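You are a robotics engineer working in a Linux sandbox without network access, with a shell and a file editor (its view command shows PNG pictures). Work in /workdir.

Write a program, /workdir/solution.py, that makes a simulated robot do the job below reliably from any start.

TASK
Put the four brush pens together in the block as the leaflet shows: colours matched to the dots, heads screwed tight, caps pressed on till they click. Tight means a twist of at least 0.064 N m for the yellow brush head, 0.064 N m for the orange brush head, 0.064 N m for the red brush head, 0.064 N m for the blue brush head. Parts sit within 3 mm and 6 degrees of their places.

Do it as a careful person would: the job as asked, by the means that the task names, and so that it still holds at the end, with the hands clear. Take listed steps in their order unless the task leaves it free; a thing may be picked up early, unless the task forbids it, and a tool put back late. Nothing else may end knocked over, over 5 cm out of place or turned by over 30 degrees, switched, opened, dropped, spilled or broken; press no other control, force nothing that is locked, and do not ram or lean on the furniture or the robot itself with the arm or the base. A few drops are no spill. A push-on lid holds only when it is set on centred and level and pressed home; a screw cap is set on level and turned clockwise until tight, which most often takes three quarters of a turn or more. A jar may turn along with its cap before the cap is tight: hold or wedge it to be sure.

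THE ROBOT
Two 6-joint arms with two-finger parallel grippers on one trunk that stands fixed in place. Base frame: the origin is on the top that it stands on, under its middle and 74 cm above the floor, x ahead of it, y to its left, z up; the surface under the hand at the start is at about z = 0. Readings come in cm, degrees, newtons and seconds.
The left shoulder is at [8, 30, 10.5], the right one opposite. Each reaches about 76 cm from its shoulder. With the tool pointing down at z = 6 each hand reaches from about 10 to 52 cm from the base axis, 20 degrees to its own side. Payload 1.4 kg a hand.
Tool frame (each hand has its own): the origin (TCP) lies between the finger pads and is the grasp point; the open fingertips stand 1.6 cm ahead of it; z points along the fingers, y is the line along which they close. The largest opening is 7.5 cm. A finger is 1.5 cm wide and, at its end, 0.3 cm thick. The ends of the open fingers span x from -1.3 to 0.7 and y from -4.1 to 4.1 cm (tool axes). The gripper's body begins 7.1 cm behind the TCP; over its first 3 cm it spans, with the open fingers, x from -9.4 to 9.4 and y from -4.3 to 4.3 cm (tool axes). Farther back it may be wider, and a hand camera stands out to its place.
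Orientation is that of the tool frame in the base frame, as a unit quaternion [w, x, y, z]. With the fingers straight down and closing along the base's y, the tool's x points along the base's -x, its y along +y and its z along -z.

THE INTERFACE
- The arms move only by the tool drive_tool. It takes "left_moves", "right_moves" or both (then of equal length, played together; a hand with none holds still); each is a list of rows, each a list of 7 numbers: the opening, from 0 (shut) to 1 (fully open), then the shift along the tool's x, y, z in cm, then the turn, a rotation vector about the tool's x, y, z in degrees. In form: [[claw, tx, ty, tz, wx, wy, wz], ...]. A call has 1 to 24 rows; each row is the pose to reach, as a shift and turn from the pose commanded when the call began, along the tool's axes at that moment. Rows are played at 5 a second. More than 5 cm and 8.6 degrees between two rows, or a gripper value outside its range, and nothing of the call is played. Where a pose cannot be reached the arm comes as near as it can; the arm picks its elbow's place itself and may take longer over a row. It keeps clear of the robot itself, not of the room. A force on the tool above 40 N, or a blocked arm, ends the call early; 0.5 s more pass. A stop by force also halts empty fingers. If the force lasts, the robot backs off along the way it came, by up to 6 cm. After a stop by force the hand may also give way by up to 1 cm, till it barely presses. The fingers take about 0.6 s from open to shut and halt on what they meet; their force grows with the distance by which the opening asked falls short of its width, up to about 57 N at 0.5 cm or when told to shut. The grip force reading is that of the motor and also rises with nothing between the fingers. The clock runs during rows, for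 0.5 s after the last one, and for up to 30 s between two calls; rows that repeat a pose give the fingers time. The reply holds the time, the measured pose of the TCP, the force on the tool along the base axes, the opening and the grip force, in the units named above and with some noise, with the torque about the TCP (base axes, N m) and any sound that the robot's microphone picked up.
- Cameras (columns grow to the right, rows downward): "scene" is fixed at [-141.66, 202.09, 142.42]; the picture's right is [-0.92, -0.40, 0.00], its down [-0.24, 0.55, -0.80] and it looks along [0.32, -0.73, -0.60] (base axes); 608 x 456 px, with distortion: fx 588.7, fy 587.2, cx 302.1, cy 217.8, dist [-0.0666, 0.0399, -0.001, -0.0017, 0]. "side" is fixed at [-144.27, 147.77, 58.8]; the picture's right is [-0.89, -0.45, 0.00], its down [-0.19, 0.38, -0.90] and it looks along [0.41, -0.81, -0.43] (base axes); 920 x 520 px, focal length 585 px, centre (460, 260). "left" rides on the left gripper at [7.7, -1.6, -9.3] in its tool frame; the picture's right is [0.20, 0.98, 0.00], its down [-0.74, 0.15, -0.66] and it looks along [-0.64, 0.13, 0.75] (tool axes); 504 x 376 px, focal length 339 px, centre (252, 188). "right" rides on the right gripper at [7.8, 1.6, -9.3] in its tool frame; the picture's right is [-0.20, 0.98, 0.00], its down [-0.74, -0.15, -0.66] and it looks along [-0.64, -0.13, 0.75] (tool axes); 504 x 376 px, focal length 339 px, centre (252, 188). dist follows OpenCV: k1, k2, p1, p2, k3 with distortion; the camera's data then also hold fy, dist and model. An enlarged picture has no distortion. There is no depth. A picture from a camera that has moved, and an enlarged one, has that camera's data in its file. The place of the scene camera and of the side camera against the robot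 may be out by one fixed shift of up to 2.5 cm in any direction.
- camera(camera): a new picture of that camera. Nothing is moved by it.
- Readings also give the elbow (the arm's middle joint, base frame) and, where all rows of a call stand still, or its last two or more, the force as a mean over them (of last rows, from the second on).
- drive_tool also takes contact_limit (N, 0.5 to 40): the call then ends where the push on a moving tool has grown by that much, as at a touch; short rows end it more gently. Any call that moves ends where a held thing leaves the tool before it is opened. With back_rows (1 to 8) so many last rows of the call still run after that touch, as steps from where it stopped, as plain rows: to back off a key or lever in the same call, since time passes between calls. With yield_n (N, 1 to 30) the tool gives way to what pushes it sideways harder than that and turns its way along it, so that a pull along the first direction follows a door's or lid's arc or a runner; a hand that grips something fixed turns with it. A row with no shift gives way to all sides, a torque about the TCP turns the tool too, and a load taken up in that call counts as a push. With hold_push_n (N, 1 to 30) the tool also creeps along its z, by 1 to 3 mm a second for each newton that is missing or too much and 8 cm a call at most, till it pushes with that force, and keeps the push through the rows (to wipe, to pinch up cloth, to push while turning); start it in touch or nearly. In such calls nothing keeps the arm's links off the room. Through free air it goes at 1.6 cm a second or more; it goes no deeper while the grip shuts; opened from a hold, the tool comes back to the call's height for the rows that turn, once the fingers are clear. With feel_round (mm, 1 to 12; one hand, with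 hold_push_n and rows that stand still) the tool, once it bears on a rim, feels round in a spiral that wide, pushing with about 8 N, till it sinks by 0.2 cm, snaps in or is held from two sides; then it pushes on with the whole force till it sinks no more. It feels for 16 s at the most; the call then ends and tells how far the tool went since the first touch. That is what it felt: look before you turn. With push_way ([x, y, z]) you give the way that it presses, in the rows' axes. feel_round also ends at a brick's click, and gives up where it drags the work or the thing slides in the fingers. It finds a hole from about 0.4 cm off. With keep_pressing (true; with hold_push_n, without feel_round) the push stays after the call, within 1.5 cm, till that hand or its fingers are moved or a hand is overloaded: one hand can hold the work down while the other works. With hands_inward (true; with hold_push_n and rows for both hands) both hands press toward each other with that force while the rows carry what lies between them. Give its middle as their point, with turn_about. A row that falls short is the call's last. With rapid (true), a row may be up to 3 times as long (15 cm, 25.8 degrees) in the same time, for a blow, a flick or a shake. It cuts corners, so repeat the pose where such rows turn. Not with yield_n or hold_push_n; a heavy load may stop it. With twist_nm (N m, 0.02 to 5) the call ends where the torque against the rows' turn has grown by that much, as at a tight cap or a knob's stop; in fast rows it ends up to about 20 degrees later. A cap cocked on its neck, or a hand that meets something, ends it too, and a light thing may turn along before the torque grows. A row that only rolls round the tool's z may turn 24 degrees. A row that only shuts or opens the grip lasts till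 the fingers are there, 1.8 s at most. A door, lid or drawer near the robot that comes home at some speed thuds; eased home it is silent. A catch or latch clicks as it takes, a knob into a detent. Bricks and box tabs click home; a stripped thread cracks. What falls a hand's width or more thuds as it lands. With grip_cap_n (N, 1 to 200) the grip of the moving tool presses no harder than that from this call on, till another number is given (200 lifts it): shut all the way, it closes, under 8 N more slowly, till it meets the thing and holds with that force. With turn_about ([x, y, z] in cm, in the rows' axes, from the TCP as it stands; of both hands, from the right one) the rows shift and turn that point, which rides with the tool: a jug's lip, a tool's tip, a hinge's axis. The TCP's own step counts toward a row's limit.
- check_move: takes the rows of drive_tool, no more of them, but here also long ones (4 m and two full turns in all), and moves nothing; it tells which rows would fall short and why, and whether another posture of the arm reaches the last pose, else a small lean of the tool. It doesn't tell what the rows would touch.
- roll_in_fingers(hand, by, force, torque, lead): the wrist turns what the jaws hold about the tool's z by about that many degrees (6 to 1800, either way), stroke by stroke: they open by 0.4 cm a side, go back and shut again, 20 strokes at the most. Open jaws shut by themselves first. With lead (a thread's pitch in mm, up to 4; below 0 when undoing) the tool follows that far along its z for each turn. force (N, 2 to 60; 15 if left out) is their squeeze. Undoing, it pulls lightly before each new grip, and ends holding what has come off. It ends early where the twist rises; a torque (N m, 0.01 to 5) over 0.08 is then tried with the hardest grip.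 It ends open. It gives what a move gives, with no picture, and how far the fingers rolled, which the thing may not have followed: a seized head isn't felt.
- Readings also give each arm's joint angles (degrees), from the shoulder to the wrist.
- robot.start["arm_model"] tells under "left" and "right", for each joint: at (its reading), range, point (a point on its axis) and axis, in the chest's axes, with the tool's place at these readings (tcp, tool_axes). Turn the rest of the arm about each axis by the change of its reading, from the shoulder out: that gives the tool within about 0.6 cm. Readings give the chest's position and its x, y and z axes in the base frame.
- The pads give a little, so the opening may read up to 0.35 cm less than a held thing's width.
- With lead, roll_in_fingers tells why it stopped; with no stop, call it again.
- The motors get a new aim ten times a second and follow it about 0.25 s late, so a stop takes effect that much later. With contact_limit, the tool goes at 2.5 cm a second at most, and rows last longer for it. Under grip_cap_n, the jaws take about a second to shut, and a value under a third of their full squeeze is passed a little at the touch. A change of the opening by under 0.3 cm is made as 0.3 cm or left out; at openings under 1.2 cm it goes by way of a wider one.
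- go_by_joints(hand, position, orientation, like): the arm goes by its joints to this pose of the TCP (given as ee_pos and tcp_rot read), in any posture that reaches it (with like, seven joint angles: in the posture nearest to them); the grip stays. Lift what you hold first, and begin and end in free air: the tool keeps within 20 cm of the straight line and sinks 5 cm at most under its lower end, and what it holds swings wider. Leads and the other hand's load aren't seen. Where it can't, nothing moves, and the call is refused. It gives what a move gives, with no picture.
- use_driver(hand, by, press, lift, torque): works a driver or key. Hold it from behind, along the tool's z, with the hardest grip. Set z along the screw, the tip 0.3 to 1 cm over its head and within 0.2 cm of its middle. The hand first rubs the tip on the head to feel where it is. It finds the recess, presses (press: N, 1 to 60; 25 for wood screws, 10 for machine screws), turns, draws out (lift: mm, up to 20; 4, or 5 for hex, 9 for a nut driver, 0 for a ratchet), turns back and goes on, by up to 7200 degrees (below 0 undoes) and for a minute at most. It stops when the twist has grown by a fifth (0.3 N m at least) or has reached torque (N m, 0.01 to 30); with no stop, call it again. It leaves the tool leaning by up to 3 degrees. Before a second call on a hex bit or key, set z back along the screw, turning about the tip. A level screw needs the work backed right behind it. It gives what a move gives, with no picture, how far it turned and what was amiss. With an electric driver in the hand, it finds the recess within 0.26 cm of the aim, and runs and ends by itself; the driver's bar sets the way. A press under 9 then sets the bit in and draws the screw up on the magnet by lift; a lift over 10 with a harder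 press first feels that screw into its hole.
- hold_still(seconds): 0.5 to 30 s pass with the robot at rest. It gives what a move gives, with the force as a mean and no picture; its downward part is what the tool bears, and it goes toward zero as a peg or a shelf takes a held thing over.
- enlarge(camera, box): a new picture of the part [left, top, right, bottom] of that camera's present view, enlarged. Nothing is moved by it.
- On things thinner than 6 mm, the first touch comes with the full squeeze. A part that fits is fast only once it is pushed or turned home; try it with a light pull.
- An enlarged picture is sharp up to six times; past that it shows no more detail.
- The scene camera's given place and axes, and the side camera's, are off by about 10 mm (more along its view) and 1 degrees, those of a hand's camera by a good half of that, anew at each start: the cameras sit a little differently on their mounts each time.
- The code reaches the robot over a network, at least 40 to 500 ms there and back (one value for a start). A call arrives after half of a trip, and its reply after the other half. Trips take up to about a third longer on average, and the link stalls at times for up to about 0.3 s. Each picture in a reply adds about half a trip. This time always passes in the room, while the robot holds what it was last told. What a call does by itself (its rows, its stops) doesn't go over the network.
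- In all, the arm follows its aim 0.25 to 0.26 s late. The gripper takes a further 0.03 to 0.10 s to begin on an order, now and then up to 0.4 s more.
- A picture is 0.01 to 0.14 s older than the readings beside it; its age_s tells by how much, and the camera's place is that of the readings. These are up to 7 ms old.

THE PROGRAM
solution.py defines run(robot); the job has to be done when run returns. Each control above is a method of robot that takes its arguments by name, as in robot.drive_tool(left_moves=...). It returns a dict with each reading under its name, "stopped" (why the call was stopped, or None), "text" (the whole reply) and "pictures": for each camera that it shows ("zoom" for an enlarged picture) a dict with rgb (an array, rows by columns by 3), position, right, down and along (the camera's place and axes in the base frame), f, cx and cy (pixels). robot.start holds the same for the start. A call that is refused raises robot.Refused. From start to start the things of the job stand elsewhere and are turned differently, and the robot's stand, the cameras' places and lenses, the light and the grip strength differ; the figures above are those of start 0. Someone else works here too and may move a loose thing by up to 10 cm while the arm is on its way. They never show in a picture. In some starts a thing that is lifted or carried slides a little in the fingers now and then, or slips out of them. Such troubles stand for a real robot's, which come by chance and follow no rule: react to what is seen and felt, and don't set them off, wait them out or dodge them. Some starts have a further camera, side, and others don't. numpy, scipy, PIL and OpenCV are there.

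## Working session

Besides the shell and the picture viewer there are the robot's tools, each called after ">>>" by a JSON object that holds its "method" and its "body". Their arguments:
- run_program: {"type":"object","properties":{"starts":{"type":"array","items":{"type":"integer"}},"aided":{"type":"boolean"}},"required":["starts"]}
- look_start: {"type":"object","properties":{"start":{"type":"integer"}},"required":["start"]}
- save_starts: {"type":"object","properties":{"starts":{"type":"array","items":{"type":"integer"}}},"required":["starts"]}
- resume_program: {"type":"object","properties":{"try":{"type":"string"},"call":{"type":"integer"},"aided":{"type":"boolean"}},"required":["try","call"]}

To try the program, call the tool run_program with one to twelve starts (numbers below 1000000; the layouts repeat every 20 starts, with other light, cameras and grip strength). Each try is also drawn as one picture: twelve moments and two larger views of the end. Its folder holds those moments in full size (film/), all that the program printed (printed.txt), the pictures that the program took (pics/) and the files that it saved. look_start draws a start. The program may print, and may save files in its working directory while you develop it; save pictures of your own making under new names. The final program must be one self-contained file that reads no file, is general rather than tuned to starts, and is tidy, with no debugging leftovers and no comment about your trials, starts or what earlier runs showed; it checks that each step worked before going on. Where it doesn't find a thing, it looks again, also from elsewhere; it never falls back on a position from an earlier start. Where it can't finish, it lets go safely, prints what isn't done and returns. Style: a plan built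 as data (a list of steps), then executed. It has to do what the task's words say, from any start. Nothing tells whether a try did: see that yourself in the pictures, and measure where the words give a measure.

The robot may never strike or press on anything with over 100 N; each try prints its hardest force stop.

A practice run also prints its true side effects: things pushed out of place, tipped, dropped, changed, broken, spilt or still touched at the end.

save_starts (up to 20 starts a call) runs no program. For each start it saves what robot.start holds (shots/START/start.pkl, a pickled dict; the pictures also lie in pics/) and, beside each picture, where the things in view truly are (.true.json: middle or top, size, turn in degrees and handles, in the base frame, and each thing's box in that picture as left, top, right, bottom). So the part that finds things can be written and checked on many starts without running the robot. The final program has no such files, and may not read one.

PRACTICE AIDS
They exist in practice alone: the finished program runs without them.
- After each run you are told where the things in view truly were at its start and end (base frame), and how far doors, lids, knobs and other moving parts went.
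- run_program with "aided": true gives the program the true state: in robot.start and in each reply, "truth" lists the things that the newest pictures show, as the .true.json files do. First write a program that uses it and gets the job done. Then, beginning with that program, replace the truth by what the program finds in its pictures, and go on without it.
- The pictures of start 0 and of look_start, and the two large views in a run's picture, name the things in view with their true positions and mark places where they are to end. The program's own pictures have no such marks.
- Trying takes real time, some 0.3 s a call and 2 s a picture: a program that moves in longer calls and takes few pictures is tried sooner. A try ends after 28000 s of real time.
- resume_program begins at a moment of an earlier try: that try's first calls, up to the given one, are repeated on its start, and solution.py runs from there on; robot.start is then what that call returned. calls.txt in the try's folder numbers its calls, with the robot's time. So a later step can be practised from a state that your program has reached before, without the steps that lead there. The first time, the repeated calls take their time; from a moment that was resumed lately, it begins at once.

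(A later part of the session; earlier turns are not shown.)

```bash
cd /workdir && cat src/d_*.py src/i_*.py
```

```text
# -------------------------------------------------------------------- things
# A part's frame has its origin at the foot and z toward the top. The bench's frame lies on the
# table under the block's middle, with x away from the robot and y along the row of holes.

KINDS = ("barrel", "cartridge", "head", "cap")
LENGTH = {"barrel": 8.6, "cartridge": 9.2, "head": 5.8, "cap": 3.7}
RADIUS = {"barrel": 0.89, "cartridge": 0.58, "head": 1.08, "cap": 0.99}
SEAT = {"barrel": 0.0, "cartridge": 0.6, "head": 8.0, "cap": 10.8}  # over the barrel's foot
MOUTH = {"barrel": 2.8, "cartridge": 8.0, "head": 1.8, "cap": 3.05}  # over the seat, where a part meets its pen
RIM = {"barrel": 2.8, "cartridge": 8.0, "head": 0.6, "cap": 1.17}  # over the seat, where it may be caught
ENTERED = {"barrel": 2.5, "cartridge": 7.88, "head": 1.0, "cap": 1.0}  # over the seat, where it is surely in
MAT_HALF, MAT_TOP = (14.95, 40.97), 0.9
BLOCK_HALF, BLOCK_TOP, HOLE_HALF, HOLE_FLOOR = (3.6, 11.59), 4.9, 0.96, 2.1
HOLES = [(0.6, y) for y in (8.4, 2.8, -2.8, -8.4)]
DOTS = [(-2.1, y) for _, y in HOLES]
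RACKS = {"barrel": ((2.5, 10.73), (8.0, 27.8), 3.5), "cartridge": ((2.0, 10.73), (8.0, -27.8), 4.3)}
SLOTS = {kind: [(x, y + 5.2 * (i - 1.5), 1.3) for i in range(4)] for kind, (_, (x, y), _) in RACKS.items()}
PEGS, PEG_RADIUS, PEG_TOP = [(-4.0, y) for slots in SLOTS.values() for _, y, _ in slots], 0.52, 1.95
WALLS = [((51, 0, 0), (15, 150, 150)), ((0, -76, 0), (150, 15, 150))]
ROBOT = [Solid(pose((-3, 0, 35)), (7, 35))] + [Solid(pose(arm_root(hand) - 3.5 * EZ), (6.5, 7)) for hand in HANDS]
UNEXPLORED = [Solid(pose((48, 0, 0)), (30, 70, 12)), Solid(pose((54, 0, 0)), (10, 45, 29)),
              Solid(pose((0, -61, 0)), (150, 15, 150))]
TABLE = Solid(pose((0, 0, -50)), (200, 200, 50))


def ring(radius, z, centre=(0, 0)):
    angles = np.arange(20) * np.pi / 10
    return np.stack([centre[0] + radius * np.cos(angles), centre[1] + radius * np.sin(angles), z + 0 * angles], 1)


def lathe(*profile, centre=(0, 0)):
    return np.vstack([ring(radius, z, centre) for radius, z in profile])


def slab(half, heights, centre=(0, 0)):
    xs, ys = (np.linspace(-h, h, int(h / 1.5) + 2) for h in half)
    return np.array([(centre[0] + x, centre[1] + y, z) for z in heights for x in xs for y in ys
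                     if abs(x) == half[0] or abs(y) == half[1]])


def box(frame, half, top, centre=(0, 0)):
    return Solid(frame @ pose((*centre, top / 2 - 1)), (*half, top / 2 + 1))


def part_pieces(kind, colour):
    if kind == "barrel":
        square = [(a * x, b * y, z) for z in (0, 8.0) for a in (1, -1) for b in (1, -1)
                  for x, y in ((0.855, 0.66), (0.8, 0.8), (0.66, 0.855))]
        return [Piece(square, colour), Piece(lathe((0.76, 8.0), (0.76, 8.57)), colour),
                Piece(ring(0.62, 8.57), "hole", EZ, 0.3)]
    if kind == "cartridge":
        return [Piece(lathe((0.37, 0), (0.57, 0.18), (0.57, 1.62)), colour),
                Piece(lathe((0.58, 1.62), (0.58, 2.43)), "white"),
                Piece(lathe((0.57, 2.43), (0.57, 6.77)), colour),
                Piece(lathe((0.58, 6.77), (0.58, 7.58)), "white"),
                Piece(lathe((0.57, 7.58), (0.57, 9.02), (0.37, 9.2)), colour)]
    if kind == "head":
        return [Piece(lathe((1.1, 0), (1.1, 2.52), (0.92, 2.79)), "grey"),
                Piece(lathe((0.72, 2.77), (0.72, 3.58), (0.46, 3.97)), colour),
                Piece(lathe((0.34, 3.97), (0.39, 4.7), (0.04, 5.8)), "white")]
    return [Piece(lathe((1.0, 0), (1.0, 3.31), (0.83, 3.69)), colour)]


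def finger_pieces(s):
    def piece(weight, *rows):
        return Piece([(x, s * y, z) for x, z, *ys in rows for y in ys], "black", weight=weight)

    return [piece(1, (0.667, 1.431, -0.035, 0.24), (-0.412, 1.382, -0.035, 0.23), (-0.749, 1.182, -0.035, 0.23),
                  (-4.491, -3, 0.166, 0.4), (0.655, -1.155, 0.166, 0.722)),
            piece(1, (0.655, -1.155, 0.166, 0.722), (0.666, -3, 0.166, 1.471), (-3, -3, 0.2, 0.4)),
            piece(0, (-4.59, -3, 0, 0.5), (0.72, -2.95, 0, 1.52), (-1.9, -5.5, 0, 2.2), (-5.8, -4, 0, 1),
                  (0.7, -5.5, 0, 2.3), (0.7, -7, 0, 2.3), (-7.5, -7, 0, 2.2))]


FINGERS = {s: finger_pieces(s) for s in (1, -1)}
PALM = [Piece(slab((5.2, 4.3), (-7.1, -9.3), (-4.3, 0)), "black", weight=0),
        Piece(lathe((3.2, -9.3), (3.2, -20), centre=(-4.4, 0)), "black", weight=0)]
FURNITURE = ([Piece(slab(MAT_HALF, [MAT_TOP]), "mat", EZ, 0.5)]
             + [Piece(slab(half, (MAT_TOP, top), centre), "wood") for half, centre, top in RACKS.values()]
             + [Piece(lathe((PEG_RADIUS, MAT_TOP), (PEG_RADIUS, PEG_TOP), centre=peg), "wood") for peg in PEGS])
BLOCK = ([Piece(slab(BLOCK_HALF, (1.43, BLOCK_TOP)), "wood")]
         + [Piece(slab((HOLE_HALF, HOLE_HALF), [BLOCK_TOP], hole), "hole", EZ) for hole in HOLES]
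         + [Piece(ring(0.79, BLOCK_TOP, dot), "paint", EZ) for dot in DOTS])


def lying_axes(heading):
    """The axes of a part that lies with its top toward the heading; its x points down."""
    return about(2, heading) @ about(1, np.pi / 2)


class Part:
    def __init__(self, kind, colour):
        self.kind, self.colour, self.name = kind, colour, f"{colour} {kind}"
        self.length, self.radius, self.pieces = LENGTH[kind], RADIUS[kind], part_pieces(kind, colour)
        self.frame = self.last_seen = None
        self.held = self.mounted = self.done = False
        self.sureness = 0.0  # that its ends are not mistaken for each other
        self.troubles = 0

    def lose(self):
        self.last_seen = self.last_seen if self.frame is None else self.middle
        self.frame, self.held, self.mounted, self.sureness = None, False, False, 0.0

    def point(self, height):
        return apply(self.frame, (0, 0, height))

    @property
    def middle(self):
        return self.point(self.length / 2)

    @property
    def upright(self):
        return abs(self.frame[2, 2]) > 0.8

    @property
    def end_for_end(self):
        return pose(self.length * EZ, about(1, np.pi))

    def solids(self):
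        frame, r = self.frame, self.radius
        if self.kind == "head":
            return [Solid(frame @ pose((0, 0, 1.4)), (r, 1.4)), Solid(frame @ pose((0, 0, 4.3)), (0.6, 1.5))]
        half = (r, r, self.length / 2) if self.kind == "barrel" else (r, self.length / 2)
        return [Solid(frame @ pose((0, 0, self.length / 2)), half)]

    def balls(self, frame):
        heights = np.linspace(0.6 * self.radius, self.length - 0.6 * self.radius, int(self.length) + 1)
        return np.column_stack([apply(frame, heights[:, None] * EZ), np.full(len(heights), 1.2 * self.radius)])

    def spread(self, frame, shift, turn):
        """Ways for a fit to move it: shifts along the base's axes and turns about its own."""
        out = np.zeros((6, 6))
        out[:3, :3] = np.diag(np.broadcast_to(shift, 3))
        out[3:, 3:] = frame[:3, :3] * np.broadcast_to(turn, 3) * DEG
        return out if self.kind == "barrel" else out[:, :5]


class Bench:
    """All that is known of the work place."""

    def __init__(self):
        self.frame = self.block = None
        self.parts = {(kind, colour): Part(kind, colour) for kind in KINDS for colour in COLOURS}
        self.dot_votes = np.zeros((len(COLOURS), len(DOTS)))

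    def resting(self, skip=()):
        return [p for p in self.parts.values() if p.frame is not None and not p.held and p not in skip]

    def loose(self):
        return [p for p in self.resting() if not p.mounted]

    def missing(self):
        return [p for p in self.parts.values() if p.frame is None]

    @property
    def leaflet(self):
        return Solid(self.frame @ pose(16.7 * EX, about(1, 27 * DEG)) @ pose((5, 0, 14)), (5, 32, 17))

    def ground(self):
        return [TABLE] + ([] if self.frame is None else [box(self.frame, MAT_HALF, MAT_TOP)])

    def obstacles(self, skip=()):
        if self.frame is None:
            return ROBOT + UNEXPLORED
        out = ROBOT + [self.leaflet, box(self.block, np.add(BLOCK_HALF, 0.1), BLOCK_TOP)]
        out += [Solid(self.frame @ pose(centre), half) for centre, half in WALLS]
        out += [Solid(self.frame @ pose((*peg, 0)), (PEG_RADIUS, PEG_TOP)) for peg in PEGS]
        for kind, (half, centre, top) in RACKS.items():
            out.append(box(self.frame, half, 10.6 if kind in self.unseen_kinds() else top, centre))
        return out + [solid for part in self.resting(skip) for solid in part.solids()]

    def bodies(self, skip=()):
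        return [(FURNITURE, self.frame), (BLOCK, self.block)] + [(p.pieces, p.frame) for p in self.resting(skip)]

    def unseen_kinds(self):
        return sorted({part.kind for part in self.missing() if part.last_seen is None})

    def unseen_slots(self):
        """Stand-ins for what may still stand unseen in the racks."""
        feet = [part.point(0) for part in self.resting()]
        frames = [(kind, self.frame @ pose(slot)) for kind in self.unseen_kinds() for slot in SLOTS.get(kind, ())]
        return [(self.parts[kind, COLOURS[0]].pieces, frame) for kind, frame in frames
                if all(np.linalg.norm(foot - frame[:3, 3]) > 1 for foot in feet)]

    def inside_mat(self, point):
        """How far a point is inside the mat's edge, seen from above."""
        return (MAT_HALF - np.abs(apply(inv(self.frame), point)[..., :2])).min(-1)

    def level(self, point):
        """The height of what a thing would rest on at this place."""
        tops = [(box(self.frame, half, 99, centre), top) for half, centre, top in RACKS.values()]
        tops += [(box(self.block, BLOCK_HALF, 99), BLOCK_TOP), (box(self.frame, MAT_HALF, 99), MAT_TOP)]
        return next((top for column, top in tops if column.distance(point) < 0), 0.0)

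    def in_rack(self, part):
        return part.frame is not None and any(
            np.linalg.norm(apply(self.frame, slot) - part.point(0)) < 0.5 for slot in SLOTS.get(part.kind, ()))

    def pen(self, part):
        """The parts that a part's pen has before it."""
        return [self.parts[kind, part.colour] for kind in KINDS[:KINDS.index(part.kind)]]

    def seat(self, part):
        """The pose that a part has in the finished pen."""
        barrel, foot = self.parts["barrel", part.colour], self.block @ pose((*self.hole(part.colour), HOLE_FLOOR))
        return (barrel.frame if barrel.mounted and part is not barrel else foot) @ pose(SEAT[part.kind] * EZ)

    def off_seat(self, part):
        """How far a part's foot is from its seat, sideways and upward, and how much it leans."""
        off = inv(self.seat(part)) @ part.frame
        return np.linalg.norm(off[:2, 3]), off[2, 3], np.arccos(np.clip(off[2, 2], -1, 1))

    def on_pen(self, part):
        aside, over, lean = self.off_seat(part)
        return aside < 0.5 and -0.6 < over < ENTERED[part.kind] and lean < 15 * DEG

    def hole(self, colour):
        """Where the hole beside the dot of this colour is, in the block's frame."""
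        _, dots = optimize.linear_sum_assignment(-self.dot_votes)
        return HOLES[dots[COLOURS.index(colour)]]


# ------------------------------------------------------------ measuring parts

SURE = 4.0


def fit_part(cell, shots, part, shift, turn, frame=None):
    frame = part.frame if frame is None else frame
    others = cell.bench.bodies([part]) + [(arm.load.pieces, arm.load.frame) for arm in cell.arms.values()
                                          if arm.load not in (None, part)]
    return Fit(shots, part.pieces, frame, part.spread(frame, shift, turn), apply(frame, part.length / 2 * EZ), others, 3.0)


def roughness(cell, shot, part, frame):
    """How uneven the end looks that should have the bore: a bore does, a flat end does not. None if it is hidden."""
    frame = frame @ part.end_for_end if part.kind == "barrel" else frame
    face = apply(frame, lathe((0.2, 0), (0.4, 0), (0.55, 0)))
    seen = in_sight(shot, face, cell.bench.bodies([part]), 3)
    if -frame[:3, 2] @ unit(shot.camera[:3, 3] - frame[:3, 3]) < 0.4 or not seen.all():
        return None
    light = ndimage.map_coordinates(cv2.GaussianBlur(shot.rgb.max(2), (0, 0), 1.2), shot.project(face).T[::-1], order=1)
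    low, high = np.percentile(light, (8, 92))
    return (high - low) / (high + 0.1)


def closer_if_unsure(cell, shots, part):
    """Enlarged pictures of a cap or barrel whose ends are still to be told apart."""
    unsure = part.kind in ("cap", "barrel") and part.sureness < SURE
    return [cell.enlarge(shot, part.middle, part.length + 3.0) for shot in shots if unsure]


def is_reversed(cell, shots, part):
    """Weighs what the pictures say on which end of a part is which. True if they were mistaken."""
    for sign, frame in ((1, part.frame), (-1, part.frame @ part.end_for_end)):
        for shot in shots:
            fit = fit_part(cell, [shot], part, 0.06, 1.5, frame)
            rough = roughness(cell, shot, part, fit.frame)
            note("ends", part, sign, fit.quality, fit.count, rough)
            part.sureness += sign * (fit.quality / 0.06 + (0 if rough is None else np.clip(rough / 0.08 - 1.75, -1, 1)))
    note("sureness", part.sureness)
    mistaken, part.sureness = part.sureness < 0, abs(part.sureness)
    return mistaken


def two_views(cell, part):
    """Near pictures of a loose part from two sides, each yielded while its camera is still in place."""
    axis, middle, sights = part.frame[:3, 2], part.middle, []
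    ends = [part.point(t * part.length) + 0.5 * EZ for t in (0.15, 0.85)]
    end_on = part.kind in ("cap", "barrel") and part.sureness < SURE

    def cost(q, sight):
        alike = sum(6 * np.maximum(sight @ earlier - 0.75, 0) / 0.25 for earlier in sights)
        return alike - 4 * end_on * len(sights) * np.minimum(np.abs(sight @ axis), 0.75)

    for elevation in ((55, 90), (25, 65)):
        for distance, targets in (((14, 22), ends), ((14, 34), [middle + 0.5 * EZ])):
            shot = cell.look_at(cell.nearest_first(middle), middle, distance, elevation, cost=cost, skip=[part],
                                must_see=targets)
            if shot is not None:
                sights.append(unit(middle - shot.camera[:3, 3]))
                yield shot
                break


def inspect(cell, part):
    """Measures a loose part and what lies round it; looks for it if it is not where it was."""
    for _ in range(5):
        if part.frame is None:
            cell.search([part], part.last_seen)
        shots, near = [], []
        for shot in two_views(cell, part):
            shots.append(shot)
            near += closer_if_unsure(cell, [shot], part)
        for shift, turn in ((0.4, (8, 8, 15)), (1.2, 22.0)):
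            fit = fit_part(cell, shots, part, shift, turn)
            note("inspect try", part, fit.match, fit.count)
            if fit.count > 30 and fit.match > 0.58 and all(still_there(cell, s, part, fit.frame) for s in shots):
                part.frame = fit.frame
                if is_reversed(cell, near, part) or (part.kind == "cartridge" and part.frame[2, 2] < -0.8):
                    part.frame = part.frame @ part.end_for_end
                note("inspect", part, fit.match, fit.count)
                part.mounted = cell.bench.on_pen(part)
                return check_neighbours(cell, shots[0], part)
        part.lose()
        for shot in shots[::-1]:
            recognise(shot, cell.bench)
    raise Trouble(f"the {part.name} cannot be made out")


def still_there(cell, shot, part, frame=None):
    """False if the picture should show the part at its pose and does not."""
    fit = fit_part(cell, [shot], part, 0.08, 1.5, frame)
    return fit.seen < 0.25 or fit.match > 0.42


def check_neighbours(cell, shot, part):
    """Notes parts that have come to lie near a measured one."""
    kept = part.frame, part.sureness
    recognise(shot, cell.bench)
    part.frame, part.sureness = kept


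def squared(grip):
    """A part's pose in the tool's frame as two flat pads leave it."""
    axis, height = unit(grip[:3, 2] * (1, 0, 1)), apply(inv(grip), PAD)[2]
    return pose(apply(grip, height * EZ) * (1, 0, 1) - height * axis, np.stack([np.cross(EY, axis), EY, axis], 1))


def gauge(cell, arm, shots, must=True):
    """Measures how the held part sits in the fingers. A barrel's neck is left out: it lies in the hand's shadow."""
    part, tool, best = arm.load, arm.tool, None
    guess, pieces = tool @ squared(arm.grip), part.pieces
    if part.kind == "barrel":
        pieces = [pieces[0], Piece(pieces[1].corners, part.colour, weight=0)]
    for shift, turn, search in ((0.15, 2.0, False), (0.15, 2.0, True), (0.3, 6.0, True), (0.7, 25.0, True)):
        spread = np.zeros((6, 5))
        spread[:3, :3], spread[3:, 3:] = guess[:3, :3] * (shift, 0.08, shift), guess[:3, :2] * (0.8, turn) * DEG
        fit = Fit(shots, pieces, guess, spread, apply(tool, PAD), cell.bench.bodies(), 3.0, search)
        if best is None or fit.quality > best.quality + (0.02 if len(shots) > 1 else 0.04) * (1 + 3 * shift):
            best = fit
    note("gauge", part, best.match, best.count, best.quality, as_six(inv(guess) @ best.frame) / np.repeat([1, DEG], 3))
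    if best.match > 0.36 and best.count > 16:
        part.frame, arm.grip = best.frame, inv(tool) @ best.frame
    elif must:
        raise Trouble(f"the {part.name} is not seen in the fingers")


def fit_pen(cell, shots, parts, lean=0.4):
    """Measures how the parts of one pen, taken together, stand in their hole."""
    if not parts:
        return
    base, guess = parts[0].frame, cell.bench.seat(parts[0])
    pieces = [piece.moved(inv(base) @ part.frame) for part in parts for piece in part.pieces]
    others = cell.bench.bodies(parts) + [(arm.load.pieces, arm.load.frame) for arm in cell.arms.values() if arm.load]
    spread = parts[0].spread(guess, (0.08, 0.08, 0.04), (lean, lean, 0.3))
    fit = Fit(shots, pieces, guess, spread, apply(guess, 1.5 * EZ), others, 3.0)
    note("pen", parts[0], fit.match, fit.count, fit.error * (0.08, 0.08, 0.04, lean, lean, 0.3))
    if fit.match > 0.45:
        for part in parts:
            part.frame = fit.frame @ inv(base) @ part.frame


def measure(cell, part, arms=()):
    """Measures how a part sits on its pen: with these arms' cameras as they stand, else from two sides."""
    bench, pen = cell.bench, cell.bench.pen(part)
    over = max(bench.off_seat(part)[1], 0)
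    point = apply(bench.seat(part), (over + max(part.length - 2.5, 1.5)) * EZ)
    for attempt in range(not arms, 3):
        views = [cell.look(arm) for arm in arms] if not attempt else [
            cell.look_at([arm], point, (13, 26), (5, 40), skip=pen + [part], avoid=cell.other(arm).q[None],
                         cost=lambda q, sight: (attempt - 1) * cell.rng.uniform(0, 3, len(q)))
            for arm in cell.nearest_first(point)]
        shots = [shot for shot in views if shot is not None]
        fit_pen(cell, shots, pen)
        if pen:
            shots = [cell.enlarge(shot, point, 8.0) for shot in shots]
        fits = [fit_part(cell, shots, part, (0.1, 0.1, 0.4), 0.6 if part.kind == "cartridge" else 2.0,
                         bench.seat(part) @ pose(height * EZ)) for height in np.arange(over, -0.5, -0.7)]
        fit = max(fits, key=lambda fit: fit.quality * min(fit.count, 60))
        if fit.match > 0.6 and fit.count > 40:
            part.frame = fit.frame
            note("placed", part, fit.match, fit.count, np.array(bench.off_seat(part)) / (1, 1, DEG))
            part.mounted = bench.on_pen(part)
            if part.mounted:
                return
        note("measure failed", part, fit.match, fit.count)
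    part.lose()
    raise Trouble(f"the {part.name} is not on its pen")
```

```bash
cd /workdir && cat src/h_*.py && sed -n 1,110p src/g_*.py && sed -n 1,75p src/f_*.py
```

```text
# ------------------------------------------------------------ planning grasps

PAD = np.array([0.0, 0.0, 0.7])
FINGER_CORNERS = np.array([(0.65, 0.0, 1.55), (-0.6, 0.0, 1.5)])
GRIPS = {  # height on the part, how far the fingertips pass its axis, and what the choice costs
    "barrel": ((7.0, 1.2, 0.0), (6.5, 0.6, 0.15), (4.6, 0.55, 0.3), (2.0, 0.55, 0.5)),
    "cartridge": ((8.35, 1.2, 0.0), (7.9, 0.36, 0.3), (6.4, 0.36, 0.45), (4.6, 0.36, 0.4)),
    "head": ((1.5, 0.8, 0.0), (2.1, 0.7, 0.2), (1.0, 0.7, 0.25), (1.5, 0.4, 0.45)),
    "cap": ((2.1, 0.72, 0.0), (2.7, 0.65, 0.15), (1.3, 0.65, 0.2), (1.9, 0.4, 0.45))}
BEST_TILT = {"barrel": 30 * DEG, "cartridge": 15 * DEG, "head": 45 * DEG, "cap": 45 * DEG}
SIDE_ROOM = ((0.8, 0.0), (0.3, 0.25))  # between an open finger and the part, and its cost
LIFT = {"barrel": 3.6, "cartridge": 4.0, "head": 2.0, "cap": 2.0}
DESCENT = {"barrel": 4.2, "cartridge": 8.6, "head": 3.4, "cap": 4.2}


def grasps(kind):
    """Tool poses in a part's frame, tilted from its axis in the plane of the fingers, and their costs."""
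    poses, costs = [], []
    for tilt, (height, bite, cost) in itertools.product(np.arange(-120, 121, 15) * DEG, GRIPS[kind]):
        axes, across = about(1, -tilt) @ DOWN, np.sign(tilt) * EX
        over = max(0, ((FINGER_CORNERS - PAD) @ axes.T @ across).max() - bite)
        poses.append(pose(height * EZ - axes @ PAD - over * across, axes))
        costs.append(1 - (1 - cost) * (1 - 0.12 * abs(tilt - BEST_TILT[kind])))
    return np.array(poses), np.array(costs)


GRASPS = {kind: grasps(kind) for kind in KINDS}


def spins(kind, step=15):
    return pose(axes=about(2, np.arange(0, 360, 90 if kind == "barrel" else step) * DEG))


def ease(cell, arm, tools, opening, rise, solids):
    """How well the arm can stand at each pose and rise from it: 1 at best, below 0 not at all."""
    flat = tools.reshape(-1, 4, 4)
    out = np.full(len(flat), -1.0)
    some = np.flatnonzero((flat[:, 2, 2] < 0.1) & (arm.model.rough_room(flat) > -4 * DEG))
    if len(some):
        q, room = arm.model.joints(np.array([flat[some], shifted(flat[some], rise * EZ)]))
        room = room.min(0)
        some, q, room = some[room > 0], q[0, room > 0], room[room > 0]
    if len(some):
        centres, radii = arm.model.balls(q, hand_balls(arm.hand, opening))
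        below, beside = gaps(centres, radii, cell.bench.ground()), gaps(centres, radii, solids, 2.5)
        scores = np.clip([(room - 1.5 * DEG) / (9 * DEG), (beside[:, :N_FINGER].min(1) - 0.05) / 0.6,
                          (below[:, :N_FINGER].min(1) - 0.12) / 0.08,
                          (np.minimum(below, beside)[:, N_FINGER:].min(1) - 0.3) / 1.7], -1, 1)
        out[some] = np.where(scores.min(0) > 0, 0.8 * scores.min(0) + 0.2 * scores.mean(0), scores.min(0))
        out[some] *= 1 - 0.05 * np.abs(q[:, 4]) - 0.02 * np.abs(q[:, 5])
    return out.reshape(tools.shape[:-2])


class Station:
    """A pose at which a part may rest, and for each hand and grasp the best way to have the hand there."""

    def __init__(self, cell, part, frame, final=False, more_solids=()):
        self.frame, self.final = frame, final
        self.rise = DESCENT[part.kind] if final else LIFT[part.kind] if abs(frame[2, 2]) > 0.8 else 2.0
        self.frames = frame @ spins(part.kind)
        if part.kind == "cartridge" and abs(frame[2, 2]) < 0.8:
            self.frames = np.concatenate([self.frames, self.frames @ part.end_for_end])
        self.tools = tools = self.frames[:, None] @ GRASPS[part.kind][0]
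        slant = np.abs(tools[..., 2, 1])
        solids = cell.bench.obstacles([part]) + list(more_solids)
        scores = np.full((len(HANDS), len(SIDE_ROOM)) + slant.shape, -1.0)
        for h, hand in enumerate(HANDS):
            todo = slant < (0.75 if part.kind == "barrel" else 0.55)
            for r, (side_room, cost) in enumerate(SIDE_ROOM):
                score = ease(cell, cell.arms[hand], tools[todo], 2 * (part.radius + side_room), self.rise, solids)
                scores[h, r][todo] = score * (1 - cost) * (1 - slant[todo])
                todo = todo & (scores[h, r].max(0) < 0.7) & (not final)
        scores *= cell.rng.uniform(1 - min(0.12 * part.troubles, 0.4), 1, scores.shape)
        scores = scores.reshape(len(HANDS), -1, tools.shape[1])
        self.scores, self.best = scores.max(1), scores.max()
        self.room_index, self.spin_index = np.divmod(scores.argmax(1), len(tools))

    def choice(self, h, g):
        """The part's frame, the tool's pose and the fingers' room for a hand and a grasp."""
        spin = self.spin_index[h, g]
        return self.frames[spin], self.tools[spin, g], SIDE_ROOM[self.room_index[h, g]][0]


class Transfer:
    """The best hand and grasp to take a part from one station to another."""

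    def __init__(self, part, source, target):
        least, both = np.minimum(source.scores, target.scores), source.scores + target.scores
        worth = np.where(least > 0, (0.8 * least + 0.1 * both) * (1 - GRASPS[part.kind][1]), -1)
        h, g = np.unravel_index(worth.argmax(), worth.shape)
        self.worth, self.hand, self.source, self.target = worth[h, g], HANDS[h], source, target
        self.pick, self.place = source.choice(h, g), target.choice(h, g)


def free_spots(bench, part):
    """Up to three roomy spots on the mat that are handy for both arms."""
    spots = apply(bench.frame, [(x, y, MAT_TOP) for x in (-11, -9, 9) for y in np.arange(-33, 34, 3.0)])
    room = gaps(spots + EZ, 0.0, bench.obstacles([part]), 9.0)
    chosen = []
    for i in np.argsort(np.linalg.norm(spots - (22, 0, 0), axis=1) - 4 * np.minimum(room, 6)):
        if room[i] > part.length / 2 + 0.8 and all(np.linalg.norm(spots[i] - spot) > 8 for spot in chosen):
            chosen.append(spots[i])
    return chosen[:3]


def lying_frames(part, spot):
    return pose(spot + part.radius * EZ, lying_axes(np.arange(0, 360, 30) * DEG)) @ pose(-part.length / 2 * EZ)


def plan_transfer(cell, part, source, more_solids=()):
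    """The first of the fewest comfortable transfers that bring a part to its pen, or None.

    With more_solids, which are yet to come, the way has to lead over the mat.
    """
    goal = shifted(cell.bench.seat(part), (part.kind == "cartridge") * (1.0 if part.upright else 3.0) * EZ)
    target = Station(cell, part, goal, final=True)
    routes, stations = [] if more_solids else [[Transfer(part, source, target)]], []

    def value(route):
        worths = [transfer.worth for transfer in route]
        return min(worths) * 0.55 ** (len(route) - 1) * (1 + 0.03 * np.mean(worths))

    for spot in free_spots(cell.bench, part):
        if max(map(value, routes), default=0) > 0.3:
            break
        stations += [Station(cell, part, frame, more_solids=more_solids) for frame in lying_frames(part, spot)]
        first = [t for t in (Transfer(part, source, station) for station in stations) if t.worth > 0]
        last = [t for t in (Transfer(part, station, target) for station in stations) if t.worth > 0]
        routes += [[a, b] if a.target is b.source else [a, Transfer(part, a.target, b.source), b]
                   for a in first for b in last]
    routes = [route for route in routes if value(route) > 0]
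    note("plan", part, source.best, [(t.hand, round(t.worth, 2)) for t in max(routes, key=value, default=[])])
    return max(routes, key=value)[0] if routes else None


# ---------------------------------------------------- moving about and looking

def tool_pose(position, yaw, tilt):
    return pose(position, about(2, yaw) @ about(1, -tilt) @ DOWN)


class Cell:
    """The robot and its bench."""

    def __init__(self, robot):
        self.robot, self.bench, self.rng = robot, Bench(), np.random.default_rng(0)
        self.arms = {hand: Arm(robot, hand) for hand in HANDS}

    def other(self, arm):
        return self.arms[OTHER[arm.hand]]

    def nearest_first(self, point):
        return sorted(self.arms.values(), key=lambda arm: np.linalg.norm(point - arm_root(arm.hand)))

    def clearance(self, arm, q, width=None, alone=False):
        centres, radii = arm.balls(q, width)
        gap = gaps(centres, radii, self.bench.ground() + self.bench.obstacles()).min(1)
        if alone:
            return gap
        others, other_radii = self.other(arm).balls()
        return np.minimum(gap, ball_gaps(centres, radii, others[0], other_radii) - 1.0)

    def route(self, arm, goal):
        ends = np.array([arm.aim, goal])
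        at_ends, full = self.clearance(arm, ends) - 0.15, 2.0 if len(arm.model.views) > 3 else 3.0

        def free(q):
            away = np.abs(q[:, None] - ends).max(2) / DEG
            return self.clearance(arm, q) > np.minimum(full, (at_ends + 0.04 * away).min(1))

        return find_path(*ends, free, self.rng)

    def travel(self, arm, goal):
        """Takes the arm through free air to the goal's joints; the other arm gives way."""
        self.make_room(arm, goal[None])
        if not arm.in_step:
            arm.get_in_step()
        path = self.route(arm, goal)
        if path is None:
            self.retire(self.other(arm))
            path = self.route(arm, goal) or self.route(arm, goal)
        self.take_path(arm, path)

    def take_path(self, arm, path):
        if path is None:
            raise Trouble(f"no free way for the {arm.hand} arm")
        arm.trim, corners = np.zeros(6), np.vstack([joint_line(a, b)[1:] for a, b in zip(path, path[1:])])
        gap = ndimage.minimum_filter1d(self.clearance(arm, corners), 5)
        stopped = arm.follow(corners, care=3.0 / gap.clip(0.8, 3.0))["stopped"]
        if stopped:
            raise Trouble(f"the {arm.hand} arm was stopped on its way: {stopped}")
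        lag = as_six(inv(forward(arm.hand, arm.aim)) @ arm.read)
        if np.linalg.norm(lag[:3]) > 0.6 or np.linalg.norm(lag[3:]) > 2 * DEG:
            arm.get_in_step()
            arm.follow(path[-1:])

    def make_room(self, arm, q):
        others, other_radii = self.other(arm).balls()
        if ball_gaps(*arm.balls(q), others[0], other_radii).min() < 2.5:
            self.retire(self.other(arm))

    def way_home(self, arm):
        """A path to a posture on the arm's own side, high over the bench; or None."""
        s = SIDE[arm.hand]
        homes = solve(arm.hand, np.array([tool_pose((25, y * s, 21), 2.5 * (y - 30) * s * DEG, 25 * DEG)
                                          for y in (38, 35, 32, 29)]))[0]
        if not arm.in_step:
            arm.get_in_step()
        return self.route(arm, homes[self.clearance(arm, homes, MAX_OPEN, alone=True).clip(0, 4).argmax()])

    def retire(self, arm):
        path = self.way_home(arm)
        if path is None:
            self.take_path(self.other(arm), self.way_home(self.other(arm)))
            path = self.way_home(arm)
        self.take_path(arm, path)

    def way_out(self, arm, tool, width):
        """The nearest pose in free air that a straight line from a pose among things leads to."""
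        back = -tool[:3, 2] if tool[2, 2] < 0.05 else EZ
        lengths = np.arange(0, 10.1, 0.5)
        tools = pose(tool[:3, 3] + unit([EZ, EZ + back, back])[:, None] * lengths[:, None], tool[:3, :3])
        q, room = arm.model.joints(tools)
        gap = self.clearance(arm, q.reshape(-1, 6), width, alone=True).reshape(room.shape)
        fine = (room > min(room[0, 0] - 1e-6, 1.5 * DEG)) & (gap > min(gap[0, 0], 0.35) - 0.15)
        worth = np.where(np.logical_and.accumulate(fine, 1), np.minimum(gap, 1.5) - 0.02 * lengths, -np.inf)
        return tools[np.unravel_index(worth.argmax(), worth.shape)]

    def back_out(self, arm):
        arm.glide(self.way_out(arm, arm.model.tool(arm.aim, arm.sense), arm.width), speed=6.0, rest=0)

    def approach(self, arm, tool, opening):
        """Brings the open hand to the start of a straight line onto a pose."""
        q = arm.model.joints(np.array([self.way_out(arm, tool, opening), tool]))[0]
        self.make_room(arm, q)
        arm.opening = arm.width = opening
        self.travel(arm, q[0])

    def arrive(self, arm, tool):
        """Takes the hand through free air and then along a straight line to a pose."""
        q = arm.model.joints(np.array([self.way_out(arm, tool, arm.width), tool]))[0]
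        self.make_room(arm, q)
        self.travel(arm, q[0])


# ------------------------------------------------------------ finding things

PAINTED_AT = {"barrel": 4.3, "cartridge": 3.4, "head": 3.3, "cap": 1.85}


def blobs(shot, colour):
    """The pixels of each patch of a colour, largest first."""
    mask = cv2.morphologyEx((shot.maps[..., COLOURS.index(colour)] > 0.5).astype(np.uint8), cv2.MORPH_OPEN,
                            np.ones((3, 3), np.uint8))
    _, labels, stats, _ = cv2.connectedComponentsWithStats(mask)
    order = [i for i in np.argsort(-stats[:, cv2.CC_STAT_AREA]) if i and stats[i, cv2.CC_STAT_AREA] >= 25]
    return [np.argwhere(labels == i)[:, ::-1].astype(float) for i in order[:24]]


def block_guesses(shot):
    """Poses of the block that would make pairs of colour patches its dots, likeliest first."""
    spots = []
    for blob in (blob for colour in COLOURS for blob in blobs(shot, colour)):
        points = shot.on_level(blob, BLOCK_TOP)
        if 0.25 < points[:, :2].std(0).min() and points[:, :2].std(0).max() < 0.6:
            spots.append(points.mean(0))
    dots, guesses = np.column_stack([DOTS, np.full(len(DOTS), BLOCK_TOP)]), []
    for (a, b), (i, j) in itertools.product(itertools.permutations(spots, 2), ((0, 3), (0, 2), (1, 3))):
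        if a[1] - b[1] > abs(a[0] - b[0]) and abs(np.linalg.norm(a - b) / (dots[i, 1] - dots[j, 1]) - 1) < 0.17:
            axes = about(2, np.arctan2(b[0] - a[0], a[1] - b[1]))
            frame = pose((a + b) / 2 - axes @ (dots[i] + dots[j]) / 2, axes)
            misses = np.linalg.norm(apply(frame, dots)[:, None] - spots, axis=2).min(1)
            if (misses < 1.8).sum() >= 3:
                guesses.append((np.minimum(misses, 3).sum(), frame))
    return [frame for _, frame in sorted(guesses, key=lambda guess: guess[0])[:4]]


def find_block(shot):
    """The block's pose, level on the table, from a picture whose own pose may be rough; or None."""
    spread = np.r_[[0.8] * 3, [3.5 * DEG] * 3]
    fits = [Fit([shot], BLOCK, guess, spread, apply(shot.camera, 12 * EZ)) for guess in block_guesses(shot)]
    fits = [fit for fit in fits if fit.match > 0.6 and fit.count > 120]
    if not fits:
        return None
    frame = max(fits, key=lambda fit: fit.count).frame
    return pose(apply(frame, BLOCK_TOP * EZ) * (1, 1, 0), about(2, np.arctan2(-frame[0, 1], frame[1, 1])))


def follow_block(shot, bench):
    """Moves the block, with what stands in it, to where a picture clearly shows it instead. True if it did."""
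    def fit(guess, shift, turn):
        level = pose(guess[:3, 3] * (1, 1, 0), guess[:3, :3])
        parts = [(part.pieces, level @ inv(bench.block) @ part.frame if part.mounted else part.frame)
                 for part in bench.parts.values() if part.frame is not None]
        return Fit([shot], BLOCK, level, np.diag((shift, shift, 0, 0, 0, turn * DEG))[:, (0, 1, 5)], others=parts)

    unmoved = fit(bench.block, 0.05, 0.2)
    if unmoved.seen < 0.3 or unmoved.match > 0.55:
        return False
    best = max((fit(guess, 0.6, 4.0) for guess in [bench.block] + block_guesses(shot)), key=lambda each: each.count)
    note("block?", unmoved.match, unmoved.seen, best.match, best.count, as_six(inv(bench.block) @ best.frame))
    if best.match < 0.8 or best.count < 120:
        return False
    for part in (part for part in bench.resting() if part.mounted):
        part.frame = best.frame @ inv(bench.block) @ part.frame
    bench.block = best.frame
    return True


def in_sight(shot, points, bodies, margin=8):
    return shot.shows(shot.project(points), margin) & (
        first_hit(shot.camera[:3, 3], points, bodies + shot.covers)[0] > 0.99)


def read_dots(shot, bench):
    dots = apply(bench.block, np.column_stack([DOTS, np.full(len(DOTS), BLOCK_TOP)]))
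    suits = shot.suits(shot.project(dots), np.arange(len(COLOURS))[:, None])
    bench.dot_votes += suits * in_sight(shot, dots, bench.bodies())
```

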